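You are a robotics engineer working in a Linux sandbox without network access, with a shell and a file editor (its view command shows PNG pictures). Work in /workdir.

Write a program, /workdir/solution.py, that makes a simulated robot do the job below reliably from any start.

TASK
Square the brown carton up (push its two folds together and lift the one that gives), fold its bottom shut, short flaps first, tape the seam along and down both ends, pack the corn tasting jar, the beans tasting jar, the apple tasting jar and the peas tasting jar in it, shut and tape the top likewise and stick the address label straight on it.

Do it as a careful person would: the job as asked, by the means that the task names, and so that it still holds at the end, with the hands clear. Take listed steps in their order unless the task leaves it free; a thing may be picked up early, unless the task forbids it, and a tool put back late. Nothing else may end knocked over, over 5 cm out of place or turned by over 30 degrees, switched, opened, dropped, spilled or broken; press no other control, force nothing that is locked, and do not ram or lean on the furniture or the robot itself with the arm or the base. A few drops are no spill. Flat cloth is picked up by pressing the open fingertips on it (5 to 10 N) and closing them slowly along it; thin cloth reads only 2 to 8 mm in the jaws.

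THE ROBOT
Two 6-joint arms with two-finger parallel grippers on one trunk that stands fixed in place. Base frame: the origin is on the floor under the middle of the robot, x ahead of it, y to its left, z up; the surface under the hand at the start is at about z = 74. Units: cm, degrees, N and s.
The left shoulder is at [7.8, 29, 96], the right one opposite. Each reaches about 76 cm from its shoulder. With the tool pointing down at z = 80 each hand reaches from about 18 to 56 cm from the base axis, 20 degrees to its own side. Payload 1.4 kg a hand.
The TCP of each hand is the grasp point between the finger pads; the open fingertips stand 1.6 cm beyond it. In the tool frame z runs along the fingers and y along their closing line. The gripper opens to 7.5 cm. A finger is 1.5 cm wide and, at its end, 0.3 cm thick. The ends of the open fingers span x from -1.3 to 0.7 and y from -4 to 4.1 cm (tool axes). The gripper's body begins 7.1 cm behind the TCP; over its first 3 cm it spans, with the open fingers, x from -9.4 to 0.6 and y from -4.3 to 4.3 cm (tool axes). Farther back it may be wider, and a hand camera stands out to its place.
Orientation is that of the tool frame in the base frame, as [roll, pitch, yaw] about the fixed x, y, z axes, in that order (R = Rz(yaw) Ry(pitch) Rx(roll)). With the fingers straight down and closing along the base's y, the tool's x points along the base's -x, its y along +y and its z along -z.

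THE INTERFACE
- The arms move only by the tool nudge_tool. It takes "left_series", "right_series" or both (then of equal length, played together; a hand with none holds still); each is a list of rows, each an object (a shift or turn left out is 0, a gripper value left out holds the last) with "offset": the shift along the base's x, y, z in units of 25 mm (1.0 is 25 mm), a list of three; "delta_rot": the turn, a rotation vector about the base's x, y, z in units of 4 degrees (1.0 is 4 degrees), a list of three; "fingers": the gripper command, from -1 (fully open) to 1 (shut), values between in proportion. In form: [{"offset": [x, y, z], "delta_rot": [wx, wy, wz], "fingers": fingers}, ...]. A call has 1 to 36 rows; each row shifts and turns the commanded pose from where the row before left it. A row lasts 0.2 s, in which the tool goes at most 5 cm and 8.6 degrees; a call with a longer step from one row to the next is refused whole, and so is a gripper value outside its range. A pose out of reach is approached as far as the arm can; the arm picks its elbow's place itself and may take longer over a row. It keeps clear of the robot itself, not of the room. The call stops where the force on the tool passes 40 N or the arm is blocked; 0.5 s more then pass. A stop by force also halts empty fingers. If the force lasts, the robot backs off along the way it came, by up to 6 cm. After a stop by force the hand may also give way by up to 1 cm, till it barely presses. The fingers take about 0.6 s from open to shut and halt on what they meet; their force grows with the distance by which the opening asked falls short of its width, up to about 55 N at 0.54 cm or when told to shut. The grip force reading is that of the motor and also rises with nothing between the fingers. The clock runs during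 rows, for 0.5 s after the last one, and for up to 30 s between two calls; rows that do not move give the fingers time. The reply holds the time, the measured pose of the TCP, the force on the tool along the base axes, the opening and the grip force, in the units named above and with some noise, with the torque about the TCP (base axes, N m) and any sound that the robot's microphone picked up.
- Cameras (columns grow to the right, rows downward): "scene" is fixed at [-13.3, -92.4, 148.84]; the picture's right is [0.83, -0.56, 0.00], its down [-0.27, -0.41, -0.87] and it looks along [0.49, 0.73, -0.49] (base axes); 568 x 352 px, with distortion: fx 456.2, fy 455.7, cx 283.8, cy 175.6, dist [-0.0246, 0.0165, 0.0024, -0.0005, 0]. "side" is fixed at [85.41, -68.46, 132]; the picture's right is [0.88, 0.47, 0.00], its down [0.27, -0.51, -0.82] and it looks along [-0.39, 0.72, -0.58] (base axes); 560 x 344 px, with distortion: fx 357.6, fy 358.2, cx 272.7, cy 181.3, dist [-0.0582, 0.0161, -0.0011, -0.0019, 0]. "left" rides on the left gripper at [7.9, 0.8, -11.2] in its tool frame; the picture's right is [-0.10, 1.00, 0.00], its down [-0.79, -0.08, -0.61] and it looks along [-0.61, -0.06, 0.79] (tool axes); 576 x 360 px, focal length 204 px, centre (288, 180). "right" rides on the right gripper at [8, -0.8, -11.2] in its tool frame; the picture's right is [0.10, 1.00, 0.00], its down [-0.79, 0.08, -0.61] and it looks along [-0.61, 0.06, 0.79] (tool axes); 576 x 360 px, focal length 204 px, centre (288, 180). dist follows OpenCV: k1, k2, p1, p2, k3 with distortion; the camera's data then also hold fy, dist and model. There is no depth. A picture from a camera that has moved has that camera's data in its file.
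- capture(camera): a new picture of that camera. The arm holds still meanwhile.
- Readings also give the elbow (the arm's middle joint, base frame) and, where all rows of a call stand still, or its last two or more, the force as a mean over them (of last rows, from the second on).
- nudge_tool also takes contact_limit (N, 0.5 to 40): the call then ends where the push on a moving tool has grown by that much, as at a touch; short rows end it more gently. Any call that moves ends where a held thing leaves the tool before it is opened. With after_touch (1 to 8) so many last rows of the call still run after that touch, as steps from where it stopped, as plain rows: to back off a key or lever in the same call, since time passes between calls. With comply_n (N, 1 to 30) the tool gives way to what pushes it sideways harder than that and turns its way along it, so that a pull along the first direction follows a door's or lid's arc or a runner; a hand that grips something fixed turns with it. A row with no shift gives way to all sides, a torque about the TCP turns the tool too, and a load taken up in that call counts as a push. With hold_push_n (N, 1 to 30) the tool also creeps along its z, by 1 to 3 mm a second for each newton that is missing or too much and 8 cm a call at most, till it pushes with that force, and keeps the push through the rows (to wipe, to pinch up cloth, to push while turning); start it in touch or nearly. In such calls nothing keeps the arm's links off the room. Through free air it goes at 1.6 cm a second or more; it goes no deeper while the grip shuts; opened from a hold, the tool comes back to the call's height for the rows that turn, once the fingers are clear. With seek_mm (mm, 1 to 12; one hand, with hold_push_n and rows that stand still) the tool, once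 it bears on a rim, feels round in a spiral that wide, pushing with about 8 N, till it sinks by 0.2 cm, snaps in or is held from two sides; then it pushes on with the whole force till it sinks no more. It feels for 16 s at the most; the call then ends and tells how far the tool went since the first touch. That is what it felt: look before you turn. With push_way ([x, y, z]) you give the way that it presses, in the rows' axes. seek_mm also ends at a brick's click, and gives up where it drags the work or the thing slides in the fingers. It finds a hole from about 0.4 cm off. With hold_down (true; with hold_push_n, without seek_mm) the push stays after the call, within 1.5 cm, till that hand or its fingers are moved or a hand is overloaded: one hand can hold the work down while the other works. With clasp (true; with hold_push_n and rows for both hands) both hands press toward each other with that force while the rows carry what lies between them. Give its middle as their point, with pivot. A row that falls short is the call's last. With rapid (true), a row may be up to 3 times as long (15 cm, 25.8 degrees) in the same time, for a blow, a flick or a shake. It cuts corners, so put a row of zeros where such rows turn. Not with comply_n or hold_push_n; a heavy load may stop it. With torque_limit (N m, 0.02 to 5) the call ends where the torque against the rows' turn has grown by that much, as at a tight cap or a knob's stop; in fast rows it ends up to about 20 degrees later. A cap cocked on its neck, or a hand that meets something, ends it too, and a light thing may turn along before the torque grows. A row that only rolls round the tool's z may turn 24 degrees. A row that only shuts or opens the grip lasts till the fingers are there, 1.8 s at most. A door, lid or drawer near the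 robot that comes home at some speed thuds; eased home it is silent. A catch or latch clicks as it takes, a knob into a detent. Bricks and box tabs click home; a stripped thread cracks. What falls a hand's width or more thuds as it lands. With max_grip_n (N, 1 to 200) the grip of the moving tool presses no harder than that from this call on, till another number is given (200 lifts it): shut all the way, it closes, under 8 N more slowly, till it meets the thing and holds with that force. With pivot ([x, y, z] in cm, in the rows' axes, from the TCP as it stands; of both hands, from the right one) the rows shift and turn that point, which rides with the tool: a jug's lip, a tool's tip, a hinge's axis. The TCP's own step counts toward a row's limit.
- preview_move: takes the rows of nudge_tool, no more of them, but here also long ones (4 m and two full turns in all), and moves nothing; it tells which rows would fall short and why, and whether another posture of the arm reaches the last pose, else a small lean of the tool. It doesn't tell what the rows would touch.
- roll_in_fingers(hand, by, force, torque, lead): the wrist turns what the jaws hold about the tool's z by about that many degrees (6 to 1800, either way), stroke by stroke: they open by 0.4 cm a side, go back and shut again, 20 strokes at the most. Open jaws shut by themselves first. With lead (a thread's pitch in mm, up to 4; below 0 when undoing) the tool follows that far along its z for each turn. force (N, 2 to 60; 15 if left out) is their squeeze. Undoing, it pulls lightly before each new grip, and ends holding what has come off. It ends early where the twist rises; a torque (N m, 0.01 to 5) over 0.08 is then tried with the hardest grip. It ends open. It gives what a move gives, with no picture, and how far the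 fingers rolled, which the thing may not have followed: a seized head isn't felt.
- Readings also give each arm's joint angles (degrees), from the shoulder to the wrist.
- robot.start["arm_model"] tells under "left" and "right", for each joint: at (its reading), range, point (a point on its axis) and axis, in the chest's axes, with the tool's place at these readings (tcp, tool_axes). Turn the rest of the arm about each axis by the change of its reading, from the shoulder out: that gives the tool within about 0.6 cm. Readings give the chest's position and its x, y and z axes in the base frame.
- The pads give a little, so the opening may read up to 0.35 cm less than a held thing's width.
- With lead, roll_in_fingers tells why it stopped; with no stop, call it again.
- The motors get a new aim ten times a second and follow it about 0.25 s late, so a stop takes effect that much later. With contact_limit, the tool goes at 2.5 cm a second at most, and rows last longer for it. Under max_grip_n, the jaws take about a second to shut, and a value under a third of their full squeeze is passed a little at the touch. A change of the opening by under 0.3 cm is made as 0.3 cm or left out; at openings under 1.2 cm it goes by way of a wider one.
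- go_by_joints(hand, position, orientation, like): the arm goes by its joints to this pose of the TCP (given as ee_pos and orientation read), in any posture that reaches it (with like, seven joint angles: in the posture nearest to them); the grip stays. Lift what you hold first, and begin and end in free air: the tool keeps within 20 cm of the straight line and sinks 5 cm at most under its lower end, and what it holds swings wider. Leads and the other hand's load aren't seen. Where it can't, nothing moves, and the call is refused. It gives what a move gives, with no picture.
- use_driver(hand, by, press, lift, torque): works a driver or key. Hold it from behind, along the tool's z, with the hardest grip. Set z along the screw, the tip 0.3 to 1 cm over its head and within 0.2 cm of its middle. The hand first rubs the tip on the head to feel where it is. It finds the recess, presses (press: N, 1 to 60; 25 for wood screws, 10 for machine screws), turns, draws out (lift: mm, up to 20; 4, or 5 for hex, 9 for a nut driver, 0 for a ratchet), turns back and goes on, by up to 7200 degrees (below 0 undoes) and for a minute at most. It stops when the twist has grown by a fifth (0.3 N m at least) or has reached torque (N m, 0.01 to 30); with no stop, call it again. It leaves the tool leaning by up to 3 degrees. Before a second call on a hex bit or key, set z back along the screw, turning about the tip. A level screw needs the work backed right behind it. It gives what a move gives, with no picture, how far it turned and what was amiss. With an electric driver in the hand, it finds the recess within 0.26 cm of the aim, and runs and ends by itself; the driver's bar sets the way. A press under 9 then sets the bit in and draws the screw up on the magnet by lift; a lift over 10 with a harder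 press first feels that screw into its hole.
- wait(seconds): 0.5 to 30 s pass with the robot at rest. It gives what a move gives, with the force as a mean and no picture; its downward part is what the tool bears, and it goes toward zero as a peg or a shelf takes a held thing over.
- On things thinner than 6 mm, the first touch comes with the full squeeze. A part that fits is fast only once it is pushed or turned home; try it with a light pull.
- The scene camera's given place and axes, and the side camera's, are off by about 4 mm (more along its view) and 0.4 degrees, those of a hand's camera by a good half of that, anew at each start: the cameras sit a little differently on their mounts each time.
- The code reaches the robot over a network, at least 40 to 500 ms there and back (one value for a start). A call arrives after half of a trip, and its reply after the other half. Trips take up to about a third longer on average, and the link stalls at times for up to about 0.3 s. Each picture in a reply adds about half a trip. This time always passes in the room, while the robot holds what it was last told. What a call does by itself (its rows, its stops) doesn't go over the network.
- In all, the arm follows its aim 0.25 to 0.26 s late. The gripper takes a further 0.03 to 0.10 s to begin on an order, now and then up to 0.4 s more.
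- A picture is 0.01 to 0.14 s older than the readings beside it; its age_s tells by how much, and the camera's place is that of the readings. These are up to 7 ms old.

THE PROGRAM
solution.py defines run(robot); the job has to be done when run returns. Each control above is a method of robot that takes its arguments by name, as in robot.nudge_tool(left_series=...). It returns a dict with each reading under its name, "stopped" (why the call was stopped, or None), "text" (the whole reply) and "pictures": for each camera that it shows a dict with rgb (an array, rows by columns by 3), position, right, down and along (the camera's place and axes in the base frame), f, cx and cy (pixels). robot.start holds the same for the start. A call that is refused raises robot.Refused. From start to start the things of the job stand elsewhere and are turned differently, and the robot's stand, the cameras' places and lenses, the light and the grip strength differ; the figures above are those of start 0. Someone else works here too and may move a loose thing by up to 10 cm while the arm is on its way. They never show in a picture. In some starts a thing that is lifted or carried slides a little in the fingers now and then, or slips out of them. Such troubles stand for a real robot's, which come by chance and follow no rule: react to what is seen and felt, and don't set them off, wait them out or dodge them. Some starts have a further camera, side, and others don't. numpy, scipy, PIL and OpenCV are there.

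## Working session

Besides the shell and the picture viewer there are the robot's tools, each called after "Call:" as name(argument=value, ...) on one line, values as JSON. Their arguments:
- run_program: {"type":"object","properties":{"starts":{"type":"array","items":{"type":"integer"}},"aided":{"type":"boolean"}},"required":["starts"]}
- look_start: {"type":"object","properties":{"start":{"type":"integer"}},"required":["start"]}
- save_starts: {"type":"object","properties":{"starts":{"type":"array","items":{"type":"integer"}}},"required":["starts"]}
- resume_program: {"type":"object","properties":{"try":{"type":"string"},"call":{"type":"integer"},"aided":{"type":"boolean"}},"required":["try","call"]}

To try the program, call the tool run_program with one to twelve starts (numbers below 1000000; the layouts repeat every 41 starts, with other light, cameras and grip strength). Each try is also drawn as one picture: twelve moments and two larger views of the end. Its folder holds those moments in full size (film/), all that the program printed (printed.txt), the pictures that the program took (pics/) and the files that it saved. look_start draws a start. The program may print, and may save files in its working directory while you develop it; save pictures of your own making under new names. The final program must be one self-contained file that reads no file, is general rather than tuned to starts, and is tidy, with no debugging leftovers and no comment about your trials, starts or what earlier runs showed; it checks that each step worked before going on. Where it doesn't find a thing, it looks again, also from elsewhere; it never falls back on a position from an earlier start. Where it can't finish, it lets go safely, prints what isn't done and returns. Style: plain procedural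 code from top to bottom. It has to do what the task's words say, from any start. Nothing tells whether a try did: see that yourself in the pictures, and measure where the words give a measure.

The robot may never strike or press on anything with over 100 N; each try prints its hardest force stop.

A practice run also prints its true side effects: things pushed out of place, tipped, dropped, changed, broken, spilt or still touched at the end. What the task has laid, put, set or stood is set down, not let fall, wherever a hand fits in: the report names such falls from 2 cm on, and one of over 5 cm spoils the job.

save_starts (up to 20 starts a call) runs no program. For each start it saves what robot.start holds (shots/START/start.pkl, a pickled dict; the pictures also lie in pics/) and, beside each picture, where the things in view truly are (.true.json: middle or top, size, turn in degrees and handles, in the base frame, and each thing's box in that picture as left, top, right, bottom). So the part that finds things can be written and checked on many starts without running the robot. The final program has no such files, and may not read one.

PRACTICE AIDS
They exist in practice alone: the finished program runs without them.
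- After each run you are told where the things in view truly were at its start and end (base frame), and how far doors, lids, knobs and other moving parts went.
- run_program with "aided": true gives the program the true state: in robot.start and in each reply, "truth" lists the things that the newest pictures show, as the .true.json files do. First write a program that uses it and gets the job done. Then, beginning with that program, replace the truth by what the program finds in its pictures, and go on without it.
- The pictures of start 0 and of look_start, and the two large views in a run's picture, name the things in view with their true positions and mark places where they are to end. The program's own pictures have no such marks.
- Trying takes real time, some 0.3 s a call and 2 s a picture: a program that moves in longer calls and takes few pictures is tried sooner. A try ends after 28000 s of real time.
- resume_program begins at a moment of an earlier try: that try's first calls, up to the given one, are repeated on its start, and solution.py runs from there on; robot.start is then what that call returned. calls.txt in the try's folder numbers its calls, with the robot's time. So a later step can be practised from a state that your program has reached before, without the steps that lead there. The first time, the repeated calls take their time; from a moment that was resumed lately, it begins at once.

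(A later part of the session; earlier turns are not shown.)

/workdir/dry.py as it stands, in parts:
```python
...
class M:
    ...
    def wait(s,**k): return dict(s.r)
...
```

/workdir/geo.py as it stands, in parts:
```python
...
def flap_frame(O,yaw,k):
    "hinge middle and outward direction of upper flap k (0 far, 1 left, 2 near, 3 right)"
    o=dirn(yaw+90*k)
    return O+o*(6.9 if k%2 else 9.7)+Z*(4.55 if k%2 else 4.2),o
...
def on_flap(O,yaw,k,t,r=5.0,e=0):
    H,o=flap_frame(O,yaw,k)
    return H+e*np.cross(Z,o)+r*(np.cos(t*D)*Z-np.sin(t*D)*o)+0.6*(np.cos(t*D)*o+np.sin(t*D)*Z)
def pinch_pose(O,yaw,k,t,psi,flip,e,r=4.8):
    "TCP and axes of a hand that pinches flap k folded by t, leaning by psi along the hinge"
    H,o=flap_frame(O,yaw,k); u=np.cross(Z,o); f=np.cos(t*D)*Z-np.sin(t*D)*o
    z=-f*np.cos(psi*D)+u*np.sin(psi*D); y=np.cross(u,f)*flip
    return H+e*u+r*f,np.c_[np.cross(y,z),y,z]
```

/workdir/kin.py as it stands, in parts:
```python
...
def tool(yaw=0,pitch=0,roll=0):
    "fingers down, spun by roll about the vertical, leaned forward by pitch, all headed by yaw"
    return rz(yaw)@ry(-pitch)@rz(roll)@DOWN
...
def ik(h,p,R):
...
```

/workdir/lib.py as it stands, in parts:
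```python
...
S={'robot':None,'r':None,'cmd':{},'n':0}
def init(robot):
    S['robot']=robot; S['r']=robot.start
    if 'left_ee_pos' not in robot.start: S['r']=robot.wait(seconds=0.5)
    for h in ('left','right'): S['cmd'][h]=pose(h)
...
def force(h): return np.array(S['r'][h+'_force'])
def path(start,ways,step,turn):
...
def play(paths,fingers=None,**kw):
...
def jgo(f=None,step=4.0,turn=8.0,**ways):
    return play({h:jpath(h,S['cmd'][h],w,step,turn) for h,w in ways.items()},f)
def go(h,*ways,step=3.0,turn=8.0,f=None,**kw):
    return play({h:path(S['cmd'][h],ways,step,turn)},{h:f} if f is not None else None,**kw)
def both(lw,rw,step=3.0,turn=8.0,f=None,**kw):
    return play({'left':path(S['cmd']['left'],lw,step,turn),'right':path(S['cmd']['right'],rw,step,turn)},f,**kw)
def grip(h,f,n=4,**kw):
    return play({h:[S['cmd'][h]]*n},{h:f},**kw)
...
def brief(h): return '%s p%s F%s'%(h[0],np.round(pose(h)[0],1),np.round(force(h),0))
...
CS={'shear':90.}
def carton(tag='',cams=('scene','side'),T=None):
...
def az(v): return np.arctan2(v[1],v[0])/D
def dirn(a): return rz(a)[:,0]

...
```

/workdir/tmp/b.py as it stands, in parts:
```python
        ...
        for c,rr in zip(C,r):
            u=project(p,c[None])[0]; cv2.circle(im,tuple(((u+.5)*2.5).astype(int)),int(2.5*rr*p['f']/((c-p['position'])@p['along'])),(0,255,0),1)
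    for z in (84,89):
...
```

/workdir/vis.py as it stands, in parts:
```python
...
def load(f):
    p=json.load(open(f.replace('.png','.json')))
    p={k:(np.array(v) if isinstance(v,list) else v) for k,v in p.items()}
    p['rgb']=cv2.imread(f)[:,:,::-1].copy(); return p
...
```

```bash
cd /workdir && tail -4 runs/030_start13/calls.txt && cat > solution.py <<'EOF'
import sys; sys.path.insert(0,'/workdir')
from lib import *
import geo
def run(robot):
    init(robot)
    def frame(sg):
        O,a,b,c=carton('now'); sh=CS['shear']*D
        u=-(np.cos(sh)*a+np.sin(sh)*b); u[2]=0; u*=np.sign(u[0])/np.linalg.norm(u)
        o=np.cross(Z,u); o*=np.sign(o@a*sg)
        return np.array([*(O+9.7*a*sg)[:2],89.55]),o,u
    def P(H,o,R,t,r=5.0):
        return H+r*(np.cos(t*D)*Z-np.sin(t*D)*o)+0.45*(np.cos(t*D)*o+np.sin(t*D)*Z)-1.45*R[:,2],R
    H,o,u=frame(1); R=tool(az(-o)-30,30,30)
    go('right',([33,-12,101],None)); jgo(right=[P(H,o,R,-10,9)],f={'right':1}); go('right',P(H,o,R,10))
    for t0,t1 in ((10,50),(50,90),(90,120)):
        go('right',*[P(H,o,R,t) for t in np.arange(t0+5,t1+1,5.)],step=0.6); print(brief('right'),end=' '); carton('t%d'%t1)
    go('right',*[P(H,o,R,t) for t in np.arange(115,10,-5.)],step=1); carton('rel')
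EOF
python dry.py 030 95 v | tail -1
```

```text
94 143.0 s capture
95 163.6 s wait
96 163.7 s capture
97 163.8 s capture
dry: ok
```

Call:
resume_program(try="030_start13", call=95, aided=true)

```text
start 13: the program ran to its end; ended at 182 s after 17 calls; force stops 0; side effects: none; picture: runs/031_start13/film.png
truly, at the start (base frame, cm): brown carton middle [32.4, 1.0, 74.2], turned -92.0 degrees; corn tasting jar middle [22.3, 36.4, 77.9], turned -96.0 degrees; brown carton inside top [28.4, 1.1, 81.1], turned -92.0 degrees; beans tasting jar middle [21.3, 27.4, 77.9], turned -96.0 degrees; apple tasting jar middle [30.9, 35.4, 77.9], turned -96.0 degrees; peas tasting jar middle [29.9, 26.5, 77.9], turned -96.0 degrees; address label middle [45.7, 21.6, 81.5], turned -101.0 degrees; brown carton left bottom flap middle [24.9, 4.0, 74.8], turned to 0.0 degrees (shut 90.0, open 0.0); brown carton left wall middle [32.5, 3.7, 74.8], turned to 2.0 degrees (shut 90.0, open 0.0); brown carton front bottom flap middle [24.4, 1.3, 74.2], turned to 0.0 degrees (shut 90.0, open 0.0); brown carton left top flap middle [40.1, 3.4, 74.8], turned to 0.0 degrees (shut 90.0, open 0.0); brown carton back bottom flap middle [23.9, -12.2, 75.0], turned to 0.0 degrees (shut 90.0, open 0.0); brown carton back wall middle [31.9, -12.5, 75.0], turned to 178.0 degrees (shut 90.0, open 0.0); brown carton front top flap middle [40.4, 0.7, 74.2], turned to 0.0 degrees (shut 90.0, open 0.0); tasting jar board middle [26.1, 31.4, 74.4], turned -96.0 degrees; brown carton back top flap middle [39.9, -12.8, 75.0], turned to 0.0 degrees (shut 90.0, open 0.0)
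truly, at the end (base frame, cm): brown carton middle [30.5, -7.5, 85.4], turned -80.0 degrees; corn tasting jar middle [22.3, 36.4, 77.9], turned -96.0 degrees; brown carton inside top [37.3, -6.3, 89.4], turned -80.0 degrees; beans tasting jar middle [21.3, 27.4, 77.9], turned -96.0 degrees; apple tasting jar middle [30.9, 35.4, 77.9], turned -96.0 degrees; peas tasting jar middle [29.9, 26.5, 77.9], turned -96.0 degrees; address label middle [45.7, 21.6, 81.5], turned -101.0 degrees; brown carton right bottom flap middle [39.0, -15.9, 92.7], turned to 22.6 degrees (shut 90.0, open 0.0); brown carton right wall middle [39.0, -17.2, 85.4], turned to 78.1 degrees (shut 90.0, open 0.0); brown carton front bottom flap middle [30.3, -7.5, 93.4], turned to -2.4 degrees (shut 90.0, open 0.0); brown carton back bottom flap middle [45.4, -7.7, 93.2], turned to -17.6 degrees (shut 90.0, open 0.0); brown carton right top flap middle [39.0, -17.3, 77.8], turned to -0.8 degrees (shut 90.0, open 0.0); brown carton back wall middle [44.3, -7.9, 85.4], turned to 101.9 degrees (shut 90.0, open 0.0); brown carton left bottom flap middle [35.8, 0.4, 92.7], turned to 24.2 degrees (shut 90.0, open 0.0); tasting jar board middle [26.1, 31.4, 74.4], turned -96.0 degrees; brown carton front top flap middle [30.6, -7.5, 77.4], turned to 1.9 degrees (shut 90.0, open 0.0)
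truly, parts that move: brown carton left bottom flap turns from 90 (shut) to 0 (open) degrees: 0 at the start, -1 to 46.8 on the way, 24.2 at the end; brown carton left wall turns from 90 (shut) to 0 (open) degrees: 2 at the start, 2 to 81.5 on the way, 81.5 at the end; brown carton front bottom flap turns from 90 (shut) to 0 (open) degrees: 0 at the start, -12.1 to 0 on the way, -2.4 at the end; brown carton left top flap turns from 90 (shut) to 0 (open) degrees: 0 at the start, -0.5 to 0 on the way, -0.5 at the end; brown carton back bottom flap turns from 90 (shut) to 0 (open) degrees: 0 at the start, -22.8 to 0 on the way, -17.6 at the end; brown carton back wall turns from 90 (shut) to 0 (open) degrees: 178 at the start, 98.5 to 178 on the way, 101.9 at the end; brown carton front top flap turns from 90 (shut) to 0 (open) degrees: 0 at the start, -5.7 to 2.6 on the way, 1.9 at the end; brown carton back top flap turns from 90 (shut) to 0 (open) degrees: 0 at the start, -0.2 to 17.8 on the way, 17.8 at the end
now O [ 35.9 -13.4  85.4] a [ 0.12 -0.99  0.  ] c [ 0. -0. -1.] sh 82 B: l24 r22 f-2 b-18 T: l0 f2
r p[ 36.7 -20.2  94.5] F[-0. -0.  1.] t50 O [ 36.1 -10.9  85.4] a [ 0.15 -0.99 -0.  ] c [ 0.  0. -1.] sh 81 B: l24 r22 f-2 b-18 T: r0 f1 b1
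r p[ 36.8 -18.7  91.3] F[-1. -1.  0.] t90 O [36.3 -8.2 85.4] a [ 0.17 -0.99 -0.  ] c [-0.  0. -1.] sh 80 B: l24 r23 f-1 b-18 T: r0 f1 b1
r p[ 38.9 -18.3  90.4] F[-2. -1. 17.] t120 O [38.5 -7.5 85.2] a [ 0.17 -0.99 -0.  ] c [-0.02 -0.   -1.  ] sh 78 B: l24 r23 f-2 b-18 T: r-1 f-6 b18
rel O [37.4 -7.7 85.4] a [ 0.17 -0.99  0.  ] c [ 0. -0. -1.] sh 78 B: l24 r23 f-2 b-18 T: r-1 f2
```

```bash
cd /workdir && cat > solution.py <<'EOF'
import sys; sys.path.insert(0,'/workdir')
from lib import *
import geo
def run(robot):
    init(robot)
    O,a,b,c=carton('now'); yaw=az(-a); O=np.array([O[0],O[1],85.35])
    K={'left':0,'right':2}
    R={'left':tool(yaw+180,45),'right':tool(yaw,45)}
    def P(h,t,r=5.0):
        return geo.on_flap(O,yaw,K[h],t,r)-1.45*R[h][:,2],R[h]
    go('right',([33,-12,101],None),([33,-25,100],None))
    jgo(left=[(P('left',-5)[0]+np.array([0,6,1]),R['left'])],right=[(P('right',-5)[0]+np.array([0,-6,1]),R['right'])],f={'left':-1,'right':-1})
    both([P('left',0)],[P('right',0)],step=1.5); carton('at')
    def arc(t0,t1,r=5.0): both(*[[P(h,t,r) for t in np.arange(t0+5,t1+1,5.)] for h in K],step=0.7); print(brief('left'),brief('right'),end=' '); carton('t%d'%t1)
    for t0,t1 in ((0,45),(45,70),(70,95),(95,125)): arc(t0,t1)
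    both(*[[P(h,t) for t in np.arange(120,29,-5.)] for h in K],step=1); carton('rel')
    both([(P('left',30)[0]+np.array([0,9,2]),None)],[(P('right',30)[0]+np.array([0,-9,2]),None)]); carton('away')
EOF
python dry.py 030 95 v | tail -1
```

```text
dry: (12, "RuntimeError('jreach right [ 38.56 -30.65  96.5 ] [ -15.01   24.82   82.98   95.42   50.31 -123.9 ]')")
```

```bash
cd /workdir && cat > solution.py <<'EOF'
import sys; sys.path.insert(0,'/workdir')
from lib import *
import geo, itertools
def run(robot):
    init(robot)
    O,a,b,c=carton('now'); yaw=az(-a); O=np.array([O[0],O[1],85.35])
    K={'left':0,'right':2}
    def P(h,t,r=5.0,R_=None):
        R_=R[h] if R_ is None else R_
        return geo.on_flap(O,yaw,K[h],t,r)-1.45*R_[:,2],R_
    R={'left':tool(-75,45,0),'right':tool(75,45,0)}
    go('right',([33,-12,101],None),([33,-25,100],None))
    jgo(left=[(P('left',-5)[0]+np.array([0,6,1]),R['left'])],right=[(P('right',-5)[0]+np.array([0,-6,1]),R['right'])],f={'left':1,'right':1})
    both([P('left',0)],[P('right',0)],step=1.5); carton('at')
    def arc(t0,t1,r=5.0):
        both(*[[P(h,t,r) for t in np.arange(t0+5,t1+1,5.)] for h in K],step=0.7); S['r']=robot.wait(seconds=0.5); print(force('left'),force('right'),end=' '); carton('t%d'%t1)
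    for t0,t1 in ((0,45),(45,70),(70,95),(95,115),(115,135)): arc(t0,t1)
    both(*[[P(h,t) for t in np.arange(130,29,-5.)] for h in K],step=1); carton('rel')
    both([(P('left',30)[0]+np.array([0,9,2]),None)],[(P('right',30)[0]+np.array([0,-9,2]),None)]); carton('away')
EOF
python dry.py 030 95 v | tail -1
```

```text
dry: ok
```

Call:
resume_program(try="030_start13", call=95, aided=true)

```text
start 13: the program ran to its end; ended at 193 s after 33 calls; force stops 0; side effects: none; picture: runs/032_start13/film.png
truly, at the start (base frame, cm): brown carton middle [32.4, 1.0, 74.2], turned -92.0 degrees; corn tasting jar middle [22.3, 36.4, 77.9], turned -96.0 degrees; brown carton inside top [28.4, 1.1, 81.1], turned -92.0 degrees; beans tasting jar middle [21.3, 27.4, 77.9], turned -96.0 degrees; apple tasting jar middle [30.9, 35.4, 77.9], turned -96.0 degrees; peas tasting jar middle [29.9, 26.5, 77.9], turned -96.0 degrees; address label middle [45.7, 21.6, 81.5], turned -101.0 degrees; brown carton left bottom flap middle [24.9, 4.0, 74.8], turned to 0.0 degrees (shut 90.0, open 0.0); brown carton left wall middle [32.5, 3.7, 74.8], turned to 2.0 degrees (shut 90.0, open 0.0); brown carton front bottom flap middle [24.4, 1.3, 74.2], turned to 0.0 degrees (shut 90.0, open 0.0); brown carton left top flap middle [40.1, 3.4, 74.8], turned to 0.0 degrees (shut 90.0, open 0.0); brown carton back bottom flap middle [23.9, -12.2, 75.0], turned to 0.0 degrees (shut 90.0, open 0.0); brown carton back wall middle [31.9, -12.5, 75.0], turned to 178.0 degrees (shut 90.0, open 0.0); brown carton front top flap middle [40.4, 0.7, 74.2], turned to 0.0 degrees (shut 90.0, open 0.0); tasting jar board middle [26.1, 31.4, 74.4], turned -96.0 degrees;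 brown carton back top flap middle [39.9, -12.8, 75.0], turned to 0.0 degrees (shut 90.0, open 0.0)
truly, at the end (base frame, cm): brown carton middle [29.4, -14.0, 85.4], turned -84.0 degrees; corn tasting jar middle [22.3, 36.4, 77.9], turned -96.0 degrees; brown carton inside top [36.3, -13.3, 89.4], turned -84.0 degrees; beans tasting jar middle [21.3, 27.4, 77.9], turned -96.0 degrees; apple tasting jar middle [30.9, 35.4, 77.9], turned -96.0 degrees; peas tasting jar middle [29.9, 26.5, 77.9], turned -96.0 degrees; address label middle [45.7, 21.6, 81.5], turned -101.0 degrees; brown carton right bottom flap middle [37.1, -20.1, 90.7], turned to 70.5 degrees (shut 90.0, open 0.0); brown carton left bottom flap middle [35.5, -7.3, 90.8], turned to 68.9 degrees (shut 90.0, open 0.0); brown carton right wall middle [37.3, -23.3, 85.4], turned to 86.9 degrees (shut 90.0, open 0.0); brown carton left wall middle [35.3, -4.1, 85.4], turned to 86.9 degrees (shut 90.0, open 0.0); brown carton front bottom flap middle [29.3, -14.1, 93.4], turned to -1.4 degrees (shut 90.0, open 0.0); brown carton back bottom flap middle [44.3, -13.2, 93.2], turned to -17.6 degrees (shut 90.0, open 0.0); brown carton right top flap middle [37.3, -23.3, 77.8], turned to -0.0 degrees (shut 90.0, open 0.0); brown carton left top flap middle [35.3, -4.0, 77.8], turned to -0.5 degrees (shut 90.0, open 0.0); brown carton back wall middle [43.2, -13.4, 85.4], turned to 93.1 degrees (shut 90.0, open 0.0)
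truly, parts that move: brown carton left bottom flap turns from 90 (shut) to 0 (open) degrees: 0 at the start, 0 to 125.5 on the way, 68.9 at the end; brown carton left wall turns from 90 (shut) to 0 (open) degrees: 2 at the start, 2 to 87.1 on the way, 86.9 at the end; brown carton front bottom flap turns from 90 (shut) to 0 (open) degrees: 0 at the start, -4 to 0 on the way, -1.4 at the end; brown carton left top flap turns from 90 (shut) to 0 (open) degrees: 0 at the start, -0.5 to 0 on the way, -0.5 at the end; brown carton back bottom flap turns from 90 (shut) to 0 (open) degrees: 0 at the start, -17.6 to 0 on the way, -17.6 at the end; brown carton back wall turns from 90 (shut) to 0 (open) degrees: 178 at the start, 92.9 to 178 on the way, 93.1 at the end; brown carton front top flap turns from 90 (shut) to 0 (open) degrees: 0 at the start, 0 to 1.5 on the way, 1.5 at the end; brown carton back top flap turns from 90 (shut) to 0 (open) degrees: 0 at the start, 0 to 0 on the way, 0 at the end
now O [ 35.9 -13.4  85.4] a [ 0.12 -0.99  0.  ] c [ 0. -0. -1.] sh 82 B: l24 r22 f-2 b-18 T: l0 f2
at O [ 35.9 -13.4  85.4] a [ 0.12 -0.99  0.  ] c [-0. -0. -1.] sh 82 B: l24 r22 f-2 b-18 T: l0 r0
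[-0.9  3.2  2.3] [ 1.1 -1.8  2.3] t45 O [ 36.  -13.3  85.4] a [ 0.12 -0.99  0.  ] c [ 0.  0. -1.] sh 82 B: l40 r39 f-3 b-18 T: l0 r0
[-1.3  3.1  6. ] [-0.5 -2.4  3.5] t70 O [ 36.3 -13.6  85.4] a [ 0.11 -0.99  0.  ] c [ 0.  0. -1.] sh 85 B: l63 r67 f-4 b-18 T: l0 r0
[0.4 0.4 3.4] [-0.2 -0.3  3.7] t95 O [ 36.4 -13.7  85.4] a [ 0.1  -0.99  0.  ] c [ 0.  0. -1.] sh 87 B: l90 r93 f-1 b-18 T: l0 r0
[ 0.5 -0.6  3. ] [0.2 0.9 2.4] t115 O [ 36.4 -13.7  85.4] a [ 0.1  -0.99  0.  ] c [ 0.  0. -1.] sh 87 B: l107 r111 f-1 b-18 T: l0 r0
[-0.2 -2.5  2. ] [-0.3  0.3  2.8] t135 O [ 36.4 -13.7  85.4] a [ 0.1  -0.99 -0.  ] c [-0. -0. -1.] sh 87 B: l126 r128 f-1 b-18 T: l0 r0
rel O [ 36.3 -13.7  85.4] a [ 0.1  -0.99 -0.  ] c [-0.  0. -1.] sh 87 B: l69 r70 f-1 b-18 T: l0 r0
away O [ 36.3 -13.7  85.4] a [ 0.1  -0.99 -0.  ] c [-0.  0. -1.] sh 87 B: l69 r70 f-1 b-18 T: l0 r0
```

```bash
cd /workdir && tail -3 runs/032_start13/calls.txt && cat > solution.py <<'EOF'
import sys; sys.path.insert(0,'/workdir')
from lib import *
import geo, itertools
def run(robot):
    init(robot)
    O,a,b,c=carton('now'); yaw=az(-a); O=np.array([O[0],O[1],85.35]); O1=np.array([46,-11,85.35]); y1=4
    jgo(left=[([30,20,98],tool(-30,30))])
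    pp=lambda O,y,t,r=4.8,e=0: geo.pinch_pose(O,y,3,t,25,-1,e,r)
    jgo(right=[([36,-28,100],tool(30,30)),([41,-18,100],tool(45,30,45))],f={'right':-0.3}); jgo(right=[pp(O,yaw,-15,8.5,-2)]) if ik('right',*pp(O,yaw,-15,8.5,-2))[1]>0 else print('skip')
    go('right',pp(O,yaw,-15),step=1.5); grip('right',1,6,max_grip_n=20); carton('pinched')
    go('right',*[pp(O+(O1-O)*s,yaw+(y1-yaw)*s,-15+10*s) for s in np.linspace(0.1,1,10)],step=1.5,turn=5); carton('turned')
    grip('right',0.3,4); go('right',pp(O1,y1,-10,9.5,-3)); O,a,b,c=carton('free'); O=np.array([O[0],O[1],85.35]); yaw=az(-a)
    if abs(yaw-y1)>30: O,yaw=O1,y1
    K={'left':1,'right':3}; R={'left':tool(-60,50,60),'right':tool(75,50,-60)}
    def P(h,t,r=5.0): return geo.on_flap(O,yaw,K[h],t,r)-1.45*R[h][:,2],R[h]
    go('right',([42,-28,99],None))
    jgo(left=[(P('left',-35)[0]+np.array([-1,4,2]),R['left'])],right=[(P('right',-35)[0]+np.array([0,-4,2]),R['right'])],f={'left':1,'right':1})
    both([P('left',-25)],[P('right',-25)],step=1.5); carton('at')
    def arc(t0,t1,r=5.0):
        both(*[[P(h,t,r) for t in np.arange(t0+5,t1+1,5.)] for h in K],step=0.7); S['r']=robot.wait(seconds=0.5); print(force('left'),force('right'),end=' '); carton('t%d'%t1)
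    for t0,t1 in ((-25,20),(20,45),(45,70),(70,90),(90,100)): arc(t0,t1,4.3)
    both(*[[P(h,t,4.3) for t in np.arange(95,19,-5.)] for h in K],step=1); carton('rel')
    both([(P('left',20)[0]+np.array([-2,7,2]),None)],[(P('right',20)[0]+np.array([0,-9,2]),None)]); carton('away')
EOF
python dry.py 032 126 v | tail -1
```

```text
126 192.7 s nudge_tool
127 192.8 s capture
128 192.9 s capture
dry: (10, "RuntimeError('reach right row 5/6 [ 44.37 -12.85  94.54] q [ 18.69  48.35  44.74  95.47  62.29 -75.56]')")
```

```bash
cd /workdir && python - <<'EOF'
s=open('solution.py').read()
s=s.replace("geo.pinch_pose(O,y,3,t,25,-1,e,r)","geo.pinch_pose(O,y,1,t,-30,1,e,r)")
s=s.replace("jgo(right=[([36,-28,100],tool(30,30)),([41,-18,100],tool(45,30,45))],f={'right':-0.3}); jgo(right=[pp(O,yaw,-15,8.5,-2)]) if ik('right',*pp(O,yaw,-15,8.5,-2))[1]>0 else print('skip')","jgo(right=[([33,-28,100],tool(45,30)),pp(O,yaw,0,9.5,3)],f={'right':-0.3})")
s=s.replace("pp(O,yaw,-15)","pp(O,yaw,0)").replace("-15+10*s","0").replace("pp(O1,y1,-10,9.5,-3)","pp(O1,y1,0,9.5,3)")
open('solution.py','w').write(s)
EOF
python dry.py 032 126 v | tail -1
```

```text
dry: ok
```

Call:
resume_program(try="032_start13", call=126, aided=true)

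```text
start 13: the program ran to its end; ended at 240 s after 46 calls; force stops 1, the hardest at 44 N; side effects: none; picture: runs/033_start13/film.png
truly, at the start (base frame, cm): brown carton middle [32.4, 1.0, 74.2], turned -92.0 degrees; corn tasting jar middle [22.3, 36.4, 77.9], turned -96.0 degrees; brown carton inside top [28.4, 1.1, 81.1], turned -92.0 degrees; beans tasting jar middle [21.3, 27.4, 77.9], turned -96.0 degrees; apple tasting jar middle [30.9, 35.4, 77.9], turned -96.0 degrees; peas tasting jar middle [29.9, 26.5, 77.9], turned -96.0 degrees; address label middle [45.7, 21.6, 81.5], turned -101.0 degrees; brown carton left bottom flap middle [24.9, 4.0, 74.8], turned to 0.0 degrees (shut 90.0, open 0.0); brown carton left wall middle [32.5, 3.7, 74.8], turned to 2.0 degrees (shut 90.0, open 0.0); brown carton front bottom flap middle [24.4, 1.3, 74.2], turned to 0.0 degrees (shut 90.0, open 0.0); brown carton left top flap middle [40.1, 3.4, 74.8], turned to 0.0 degrees (shut 90.0, open 0.0); brown carton back bottom flap middle [23.9, -12.2, 75.0], turned to 0.0 degrees (shut 90.0, open 0.0); brown carton back wall middle [31.9, -12.5, 75.0], turned to 178.0 degrees (shut 90.0, open 0.0); brown carton front top flap middle [40.4, 0.7, 74.2], turned to 0.0 degrees (shut 90.0, open 0.0); tasting jar board middle [26.1, 31.4, 74.4], turned -96.0 degrees; brown carton back top flap middle [39.9, -12.8, 75.0], turned to 0.0 degrees (shut 90.0, open 0.0)
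truly, at the end (base frame, cm): brown carton middle [45.9, -4.6, 85.4], turned -176.0 degrees; corn tasting jar middle [22.3, 36.4, 77.9], turned -96.0 degrees; brown carton inside top [46.4, -11.5, 89.4], turned -176.0 degrees; beans tasting jar middle [21.3, 27.4, 77.9], turned -96.0 degrees; apple tasting jar middle [30.9, 35.4, 77.9], turned -96.0 degrees; peas tasting jar middle [29.9, 26.5, 77.9], turned -96.0 degrees; address label middle [45.7, 21.6, 81.5], turned -101.0 degrees; brown carton front bottom flap middle [45.9, -4.6, 93.4], turned to -0.2 degrees (shut 90.0, open 0.0); brown carton back bottom flap middle [46.1, -18.5, 93.4], turned to -0.6 degrees (shut 90.0, open 0.0); brown carton back wall middle [46.1, -18.5, 85.4], turned to 93.1 degrees (shut 90.0, open 0.0); brown carton right bottom flap middle [39.6, -12.1, 90.8], turned to 69.9 degrees (shut 90.0, open 0.0); brown carton left bottom flap middle [52.5, -10.9, 90.8], turned to 68.8 degrees (shut 90.0, open 0.0); brown carton right wall middle [36.4, -12.2, 85.4], turned to 86.9 degrees (shut 90.0, open 0.0); brown carton front top flap middle [45.9, -4.7, 77.4], turned to 1.3 degrees (shut 90.0, open 0.0); brown carton left wall middle [55.7, -10.9, 85.4], turned to 86.9 degrees (shut 90.0, open 0.0); brown carton back top flap middle [46.1, -18.4, 77.4], turned to 0.5 degrees (shut 90.0, open 0.0)
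truly, parts that move: brown carton left bottom flap turns from 90 (shut) to 0 (open) degrees: 0 at the start, 0 to 125.5 on the way, 68.8 at the end; brown carton left wall turns from 90 (shut) to 0 (open) degrees: 2 at the start, 2 to 89.8 on the way, 86.9 at the end; brown carton front bottom flap turns from 90 (shut) to 0 (open) degrees: 0 at the start, -4 to 8.2 on the way, -0.2 at the end; brown carton left top flap turns from 90 (shut) to 0 (open) degrees: 0 at the start, -0.5 to 0 on the way, -0.5 at the end; brown carton back bottom flap turns from 90 (shut) to 0 (open) degrees: 0 at the start, -17.6 to 8.7 on the way, -0.6 at the end; brown carton back wall turns from 90 (shut) to 0 (open) degrees: 178 at the start, 90.2 to 178 on the way, 93.1 at the end; brown carton front top flap turns from 90 (shut) to 0 (open) degrees: 0 at the start, -0.4 to 5.5 on the way, 1.3 at the end; brown carton back top flap turns from 90 (shut) to 0 (open) degrees: 0 at the start, -3.4 to 1.7 on the way, 0.5 at the end
now O [ 36.3 -13.7  85.4] a [ 0.1  -0.99 -0.  ] c [-0.  0. -1.] sh 87 B: l69 r70 f-1 b-18 T: l0 r0
pinched O [ 36.2 -13.7  85.4] a [ 0.09 -1.   -0.  ] c [-0.  0. -1.] sh 87 B: l69 r70 f1 b-18 T: r0 f0
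turned O [ 46.6 -11.1  85.4] a [-1.   -0.07 -0.  ] c [ 0. -0. -1.] sh 87 B: l69 r70 f0 b-18 T: r0 f0
free O [ 46.5 -11.1  85.4] a [-1.   -0.07 -0.  ] c [ 0. -0. -1.] sh 87 B: l69 r70 f0 b-18 T: r0 f0
at O [ 46.5 -11.1  85.4] a [-1.   -0.07  0.  ] c [ 0. -0. -1.] sh 87 B: l69 r70 f0 b-18 T: f0 b1
[-1.7  5.4  1.2] [ 1.4 -4.5 -0.3] t20 O [ 46.7 -11.1  85.4] a [-1.   -0.07  0.  ] c [ 0. -0. -1.] sh 88 B: l69 r70 f4 b3 T: f0 b2
[-2.7 14.9  6.8] [ -1.  -15.2   7.6] t45 O [ 46.8 -11.2  85.4] a [-1.   -0.06  0.  ] c [ 0. -0. -1.] sh 90 B: l69 r71 f8 b9 T: f0 b2
[-2.4 21.7 14.9] [ -0.2 -22.2  13.2] t70 O [ 46.8 -11.1  85.4] a [-1.   -0.05  0.  ] c [-0. -0. -1.] sh 90 B: l69 r71 f2 b9 T: f1 b0
  NOTE 229.3 ['stops so far: 1, the hardest at 44 N']
STOP 229.3 stopped in row 4 (right hand): the force on the tool passed its limit at 44 N (the readings are from after the
[0.7 2.1 2.7] [-1.9 -3.6  1.3] t90 O [ 46.7 -11.   85.4] a [-1.   -0.07 -0.  ] c [ 0. -0. -1.] sh 88 B: l69 r70 f2 b1 T: f0 b1
  NOTE 232.9 ['stops so far: 1, the hardest at 44 N']
[-3.3 25.   9.5] [ -2.5 -27.   14.4] t100 O [ 46.7 -10.5  85.4] a [-1.   -0.09 -0.  ] c [ 0. -0. -1.] sh 88 B: l69 r70 f1 b1 T: f6 b-3
  NOTE 238.1 ['stops so far: 1, the hardest at 44 N']
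rel O [ 45.2 -10.8  90.4] a [-0.99 -0.13  0.01] c [-0.01  0.04 -1.  ] sh 87 B: l69 r70 f0 b0 T: f2 b-1
  NOTE 239.7 ['stops so far: 1, the hardest at 44 N']
away O [ 46.  -11.5  85.4] a [-1.   -0.07  0.  ] c [-0.  0. -1.] sh 87 B: l69 r70 f0 b-1 T: f1 b0
```

```bash
cd /workdir && cp solution.py tmp/s033.py && python - <<'EOF'
s=open('tmp/s033.py').read()
head='''def over(robot):
    O,a,b,c=carton('now'); yaw=az(-a); O=np.array([O[0],O[1],85.35])
    K={'left':0,'right':2}
    def P(h,t,r=4.6):
        l=np.interp(t,[100,165],[45,12]); R=tool(-75 if h=='left' else 80,l,0)
        return geo.on_flap(O,yaw,K[h],t,r)-1.45*R[:,2],R
    both([P('left',30)],[P('right',30)],step=2)
    def arc(t0,t1,r=4.6):
        both(*[[P(h,t,r) for t in np.arange(t0+5,t1+1,5.)] for h in K],step=0.7); print(force('left'),force('right'),end=' '); carton('t%d'%t1)
    for t0,t1 in ((30,135),(135,155),(155,170),(170,180)): arc(t0,t1)
    both(*[[P(h,t) for t in np.arange(175,29,-5.)] for h in K],step=1)
    both([(P('left',30)[0]+np.array([0,9,2]),None)],[(P('right',30)[0]+np.array([0,-9,2]),None)])
'''
s=s.replace("def run(robot):\n    init(robot)\n",head+"def run(robot):\n    init(robot); over(robot)\n")
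s=s.replace("for t0,t1 in ((-25,20),(20,45),(45,70),(70,90),(90,100)): arc(t0,t1,4.3)","for t0,t1 in ((-25,30),(30,60),(60,90),(90,100)):\n        arc(t0,t1,4.3)\n        if abs(force('left')).max()>14: return")
open('solution.py','w').write(s)
EOF
python dry.py 032 126 v | tail -1
```

```text
dry: ok
```

Call:
resume_program(try="032_start13", call=126, aided=true)

```text
start 13: the program ran to its end; ended at 257 s after 59 calls; force stops 0; side effects: none; picture: runs/034_start13/film.png
truly, at the start (base frame, cm): brown carton middle [32.4, 1.0, 74.2], turned -92.0 degrees; corn tasting jar middle [22.3, 36.4, 77.9], turned -96.0 degrees; brown carton inside top [28.4, 1.1, 81.1], turned -92.0 degrees; beans tasting jar middle [21.3, 27.4, 77.9], turned -96.0 degrees; apple tasting jar middle [30.9, 35.4, 77.9], turned -96.0 degrees; peas tasting jar middle [29.9, 26.5, 77.9], turned -96.0 degrees; address label middle [45.7, 21.6, 81.5], turned -101.0 degrees; brown carton left bottom flap middle [24.9, 4.0, 74.8], turned to 0.0 degrees (shut 90.0, open 0.0); brown carton left wall middle [32.5, 3.7, 74.8], turned to 2.0 degrees (shut 90.0, open 0.0); brown carton front bottom flap middle [24.4, 1.3, 74.2], turned to 0.0 degrees (shut 90.0, open 0.0); brown carton left top flap middle [40.1, 3.4, 74.8], turned to 0.0 degrees (shut 90.0, open 0.0); brown carton back bottom flap middle [23.9, -12.2, 75.0], turned to 0.0 degrees (shut 90.0, open 0.0); brown carton back wall middle [31.9, -12.5, 75.0], turned to 178.0 degrees (shut 90.0, open 0.0); brown carton front top flap middle [40.4, 0.7, 74.2], turned to 0.0 degrees (shut 90.0, open 0.0); tasting jar board middle [26.1, 31.4, 74.4], turned -96.0 degrees; brown carton back top flap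 middle [39.9, -12.8, 75.0], turned to 0.0 degrees (shut 90.0, open 0.0)
truly, at the end (base frame, cm): brown carton middle [45.7, -12.4, 85.4], turned -172.0 degrees; corn tasting jar middle [22.3, 36.4, 77.9], turned -96.0 degrees; brown carton inside top [46.7, -19.2, 89.4], turned -172.0 degrees; beans tasting jar middle [21.3, 27.4, 77.9], turned -96.0 degrees; apple tasting jar middle [30.9, 35.4, 77.9], turned -96.0 degrees; peas tasting jar middle [29.9, 26.5, 77.9], turned -96.0 degrees; address label middle [45.7, 21.6, 81.5], turned -101.0 degrees; brown carton back bottom flap middle [46.7, -23.9, 92.5], turned to 42.1 degrees (shut 90.0, open 0.0); brown carton back wall middle [47.0, -26.2, 85.4], turned to 92.9 degrees (shut 90.0, open 0.0); brown carton right bottom flap middle [40.2, -20.3, 89.3], turned to 94.8 degrees (shut 90.0, open 0.0); brown carton left bottom flap middle [52.5, -18.3, 89.3], turned to 95.0 degrees (shut 90.0, open 0.0); brown carton front bottom flap middle [45.7, -12.5, 93.4], turned to 1.4 degrees (shut 90.0, open 0.0); brown carton right wall middle [36.8, -20.6, 85.4], turned to 87.1 degrees (shut 90.0, open 0.0); brown carton left wall middle [55.9, -18.0, 85.4], turned to 87.1 degrees (shut 90.0, open 0.0); brown carton back top flap middle [47.0, -26.1, 77.4], turned to 1.7 degrees (shut 90.0, open 0.0); brown carton right top flap middle [36.8, -20.6, 77.8], turned to -0.0 degrees (shut 90.0, open 0.0)
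truly, parts that move: brown carton left bottom flap turns from 90 (shut) to 0 (open) degrees: 0 at the start, 0 to 163.6 on the way, 95 at the end; brown carton left wall turns from 90 (shut) to 0 (open) degrees: 2 at the start, 2 to 87.1 on the way, 87.1 at the end; brown carton front bottom flap turns from 90 (shut) to 0 (open) degrees: 0 at the start, -1.4 to 9.4 on the way, 1.4 at the end; brown carton left top flap turns from 90 (shut) to 0 (open) degrees: 0 at the start, -0.5 to 0 on the way, -0.5 at the end; brown carton back bottom flap turns from 90 (shut) to 0 (open) degrees: 0 at the start, -17.6 to 83.2 on the way, 42.1 at the end; brown carton back wall turns from 90 (shut) to 0 (open) degrees: 178 at the start, 92.9 to 178 on the way, 92.9 at the end; brown carton front top flap turns from 90 (shut) to 0 (open) degrees: 0 at the start, -2.7 to 0.4 on the way, -0.8 at the end; brown carton back top flap turns from 90 (shut) to 0 (open) degrees: 0 at the start, 0 to 9.5 on the way, 1.7 at the end
now O [ 36.3 -13.7  85.4] a [ 0.1  -0.99 -0.  ] c [ 0.  0. -1.] sh 87 B: l69 r70 f-1 b-18 T: r0
[-1.8 -1.   1.6] [-0.1  0.8  3.2] t135 O [ 36.3 -13.9  85.4] a [ 0.1 -1.   0. ] c [ 0. -0. -1.] sh 87 B: l128 r128 f-1 b-18 T: l0 r0 f0
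[-1.6  0.6  0.5] [-0.1 -0.7  0.4] t155 O [ 36.4 -13.8  85.4] a [ 0.1 -1.  -0. ] c [-0.  0. -1.] sh 87 B: l153 r153 f-1 b-18 T: l0 r0 b2
[-0.3 -0.7 -0.1] [1.4 0.5 5.6] t170 O [ 36.4 -13.9  85.4] a [ 0.1 -1.  -0. ] c [-0. -0. -1.] sh 87 B: l164 r163 f-1 b-18 T: l0 r0 b2
[ 2.3 -7.   3.3] [-0.3  8.3  9.1] t180 O [ 36.4 -14.   85.4] a [ 0.1 -1.   0. ] c [ 0. -0. -1.] sh 87 B: l162 r160 f-1 b-18 T: l0 r0 f0
now O [ 36.2 -13.7  85.4] a [ 0.09 -1.   -0.  ] c [-0.  0. -1.] sh 87 B: l103 r103 f-1 b-18 T: l0 r0
pinched O [ 36.  -13.8  85.4] a [ 0.08 -1.    0.  ] c [-0. -0. -1.] sh 87 B: l102 r102 f1 b-18 T: r0 f0
turned O [ 46.5 -11.3  85.4] a [-1.   -0.07 -0.  ] c [ 0. -0. -1.] sh 87 B: l95 r95 f0 b-18 T: r0 f0
free O [ 46.5 -11.3  85.4] a [-1.   -0.07 -0.  ] c [ 0. -0. -1.] sh 87 B: l95 r95 f0 b-18 T: r0 f0
at O [ 46.4 -11.3  85.4] a [-1.   -0.07 -0.  ] c [-0.  0. -1.] sh 87 B: l95 r95 f0 b-18 T: f0 b1
[-1.6  7.1  1.5] [ 1.2 -6.2  1.8] t30 O [ 46.7 -11.5  85.4] a [-1.   -0.08  0.  ] c [-0.  0. -1.] sh 87 B: l95 r95 f9 b17 T: f0 b3
[-1.9 12.4  6.5] [ 0.5 -8.7  3.8] t60 O [ 46.8 -12.3  85.4] a [-1.   -0.08 -0.  ] c [ 0.  0. -1.] sh 87 B: l95 r95 f9 b58 T: f-3 b10
[0.  2.  1.6] [1.8 0.2 2.9] t90 O [ 46.8 -15.3  85.4] a [-1.   -0.09  0.  ] c [-0. -0. -1.] sh 87 B: l95 r95 f2 b80 T: r0 f-2 b3
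[-0.2  1.7  0.5] [ 0.1 -0.2  3.9] t100 O [ 46.9 -15.5  85.4] a [-1.  -0.1 -0. ] c [ 0. -0. -1.] sh 87 B: l95 r95 f2 b83 T: r0 f-2 b4
rel O [ 46.5 -16.8  85.4] a [-0.99 -0.11 -0.  ] c [ 0. -0. -1.] sh 87 B: l95 r95 f1 b44 T: f-1 b2
away O [ 46.4 -19.3  85.4] a [-0.99 -0.14 -0.  ] c [ 0.  0. -1.] sh 87 B: l95 r95 f1 b42 T: r0 b2
```

```bash
cd /workdir && ls runs/034_start13/pics | head -60 | tr '\n' ' '; ls runs/034_start13/film; cat mont.py up.py
```

```text
157_scene.json 157_scene.png 158_side.json 158_side.png 161_scene.json 161_scene.png 162_side.json 162_side.png 164_scene.json 164_scene.png 165_side.json 165_side.png 167_scene.json 167_scene.png 168_side.json 168_side.png 170_scene.json 170_scene.png 171_side.json 171_side.png 174_scene.json 174_scene.png 175_side.json 175_side.png 181_scene.json 181_scene.png 182_side.json 182_side.png 184_scene.json 184_scene.png 185_side.json 185_side.png 188_scene.json 188_scene.png 189_side.json 189_side.png 193_scene.json 193_scene.png 194_side.json 194_side.png 197_scene.json 197_scene.png 198_side.json 198_side.png 201_scene.json 201_scene.png 202_side.json 202_side.png 205_scene.json 205_scene.png 206_side.json 206_side.png 209_scene.json 209_scene.png 210_side.json 210_side.png 212_scene.json 212_scene.png 213_side.json 213_side.png 00_191s.png
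01_200s.png
02_201s.png
03_204s.png
04_224s.png
05_224s.png
06_231s.png
07_237s.png
08_245s.png
09_251s.png
10_255s.png
11_257s.png
import sys,cv2,numpy as np,os
# mont.py out cols scale files...
out=sys.argv[1]; cols=int(sys.argv[2]); s=float(sys.argv[3])
ims=[]
for f in sys.argv[4:]:
    im=cv2.imread(f)
    if im is None: continue
    im=cv2.resize(im,None,fx=s,fy=s,interpolation=cv2.INTER_AREA if s<1 else cv2.INTER_CUBIC)
    cv2.putText(im,'/'.join(f.split('/')[-3:])[-34:],(3,12),cv2.FONT_HERSHEY_SIMPLEX,0.42,(0,255,0),1)
    ims.append(im)
H=max(i.shape[0] for i in ims); W=max(i.shape[1] for i in ims)
rows=(len(ims)+cols-1)//cols
M=np.zeros((rows*H,cols*W,3),np.uint8)
for k,i in enumerate(ims):
    M[(k//cols)*H:(k//cols)*H+i.shape[0],(k%cols)*W:(k%cols)*W+i.shape[1]]=i
cv2.imwrite(out,M)
import sys,cv2,numpy as np
# up.py out scale [x0 y0 x1 y1] in
a=sys.argv
out=a[1]; s=float(a[2])
im=cv2.imread(a[-1])
if len(a)==8:
    x0,y0,x1,y1=map(int,a[3:7]); im=im[y0:y1,x0:x1]
cv2.imwrite(out,cv2.resize(im,None,fx=s,fy=s,interpolation=cv2.INTER_CUBIC))
```

```bash
cd /workdir && cat > crop.py <<'EOF'
# crop.py out cols scale cx cy cz halfpx files... : crops round a base-frame point
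import sys,cv2,numpy as np,json
out=sys.argv[1]; cols=int(sys.argv[2]); s=float(sys.argv[3]); P=np.array(list(map(float,sys.argv[4:7]))); hw=int(sys.argv[7]); ims=[]
for f in sys.argv[8:]:
    im=cv2.imread(f); j=json.load(open(f[:-4]+'.json')); d=P-j['position']
    u=int(j['cx']+j['f']*(d@j['right'])/(d@j['along'])); v=int(j['cy']+j['f']*(d@j['down'])/(d@j['along']))
    im=cv2.copyMakeBorder(im,400,400,400,400,cv2.BORDER_CONSTANT)[400+v-int(hw*.8):400+v+int(hw*.8),400+u-hw:400+u+hw]
    im=cv2.resize(im,None,fx=s,fy=s,interpolation=cv2.INTER_CUBIC); cv2.putText(im,f.split('/')[-1][:-4],(3,12),0,0.45,(0,255,0),1); ims.append(im)
while len(ims)%cols: ims.append(ims[0]*0)
cv2.imwrite(out,np.vstack([np.hstack(ims[i:i+cols]) for i in range(0,len(ims),cols)]))
EOF
P=runs/034_start13/pics; python crop.py tmp/a.png 3 2.6 46 -11 89 75 $P/194_side.png $P/198_side.png $P/202_side.png $P/193_scene.png $P/197_scene.png $P/201_scene.png
```

```text
(no output)
```

View /workdir/tmp/a.png

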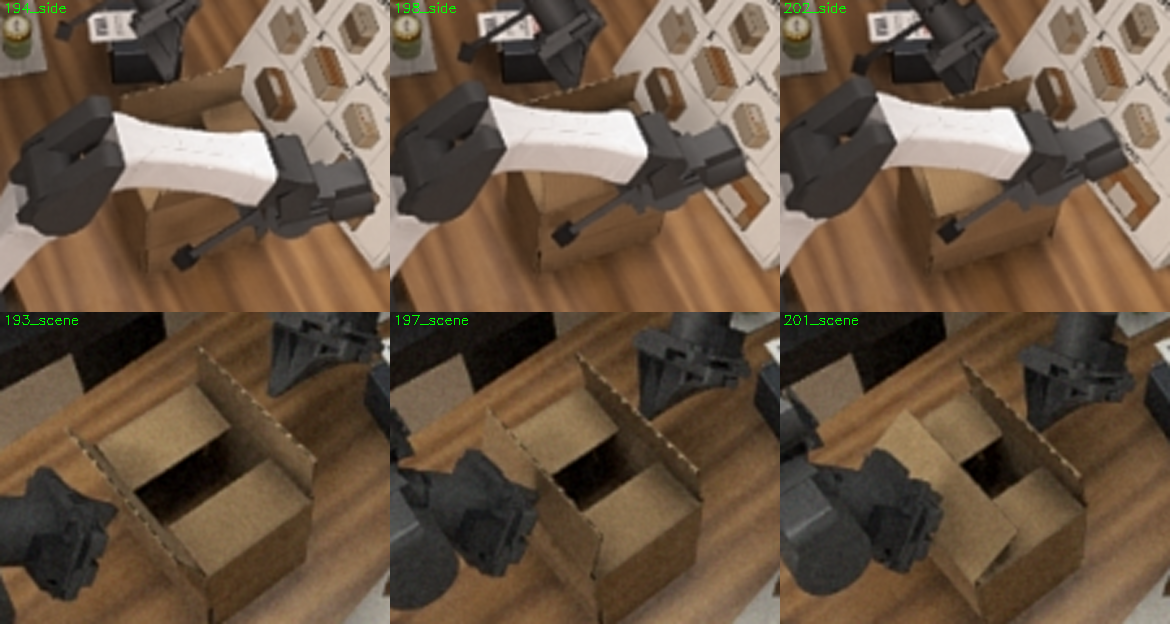

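```bash
cd /workdir && sed -n 186,192p runs/034_start13/calls.txt && cat > solution.py <<'EOF'
import sys; sys.path.insert(0,'/workdir')
from lib import *
import geo, itertools
def run(robot):
    init(robot)
    O,a,b,c=carton('free'); O=np.array([O[0],O[1],85.35]); yaw=az(-a)
    K={'left':1,'right':3}; R={'left':tool(-60,50,60),'right':tool(75,50,-60)}
    def P(h,t,r=5.2): return geo.on_flap(O,yaw,K[h],t,r)-1.45*R[h][:,2],R[h]
    def B(h,d=0):
        H,o=geo.flap_frame(O,yaw,K[h]); return H+o*(0.3+d)-0.8*Z-1.45*R[h][:,2],R[h]
    go('right',([42,-28,99],None))
    jgo(left=[(P('left',-35)[0]+np.array([-1,4,2]),R['left'])],right=[(P('right',-35)[0]+np.array([0,-4,2]),R['right'])],f={'left':1,'right':1})
    for h,g in (('right','left'),('left','right')):
        play({h:path(S['cmd'][h],[B(h,4),P(h,-25)] if h=='left' else [P(h,-25)],1.5,8),g:path(S['cmd'][g],[B(g,4),B(g,-0.3)],1.5,8)})
        for t0,t1 in ((-25,30),(30,60),(60,95)):
            go(h,*[P(h,t) for t in np.arange(t0+5,t1+1,5.)],step=0.7); print(force('left'),force('right'),end=' '); carton('t%d'%t1)
        go(h,*[P(h,t) for t in np.arange(90,-11,-10.)],step=1.5); O,a,b,c=carton('rel'); O=np.array([O[0],O[1],85.35]); yaw=az(-a)
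    go('right',B('right',6),([40,-32,97],tool(40,35)))
    ax=dirn(yaw); Rh=tool(-20,45); C=O-6.5*ax+4.55*Z
    jgo(left=[(C+7.5*Z-1.45*Rh[:,2],Rh)],f={'left':-1})
    for dz,f in ((3.2,-1),(2.0,-0.6),(1.0,-0.2),(0.3,0),(-0.2,0),(-0.6,0)):
        go('left',(C+dz*Z-1.45*Rh[:,2],Rh),step=0.4,f=f); print(force('left'),S['r']['left_grip_width'],end=' '); carton('z%.1f'%dz)
EOF
python dry.py 034 187 v | tail -1
```

```text
Traceback (most recent call last):
  File "/workdir/dry.py", line 5, in <module>
    t=0 if call==0 else float([l.split()[1] for l in open(run+'/calls.txt') if l.split()[0]==str(call)][0])
                              ~~~~~~~~~~~~~~~~~~~~~~~~~~~~~~~~~~~~~~~~~~~~~~~~~~~~~~~~~~~~~~~~~~~~~~~~~^^^
IndexError: list index out of range
```

```bash
cd /workdir && grep -E "^(18[3-9]|19[0-2]) " runs/034_start13/calls.txt; head -3 runs/034_start13/calls.txt; wc -l runs/034_start13/calls.txt; tail -32 runs/034_start13/calls.txt | tr '\n' ';'
```

```text
183 256.4 s nudge_tool
184 256.5 s capture
185 256.6 s capture
1 2.0 s nudge_tool
2 4.5 s nudge_tool
3 5.3 s nudge_tool
185 runs/034_start13/calls.txt
154 228.6 s capture;155 230.3 s nudge_tool;156 231.3 s nudge_tool;157 231.4 s capture;158 231.5 s capture;159 233.8 s nudge_tool;160 235.8 s nudge_tool;161 237.2 s nudge_tool;162 237.3 s capture;163 237.4 s capture;164 240.5 s nudge_tool;165 241.6 s wait;166 241.7 s capture;167 241.8 s capture;168 243.7 s nudge_tool;169 244.8 s wait;170 244.8 s capture;171 245.0 s capture;172 246.9 s nudge_tool;173 248.0 s wait;174 248.1 s capture;175 248.2 s capture;176 249.3 s nudge_tool;177 250.4 s wait;178 250.5 s capture;179 250.6 s capture;180 254.5 s nudge_tool;181 254.6 s capture;182 254.7 s capture;183 256.4 s nudge_tool;184 256.5 s capture;185 256.6 s capture;
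```

```bash
cd /workdir && python dry.py 034 156 v | tail -1
```

```text
dry: ok
```

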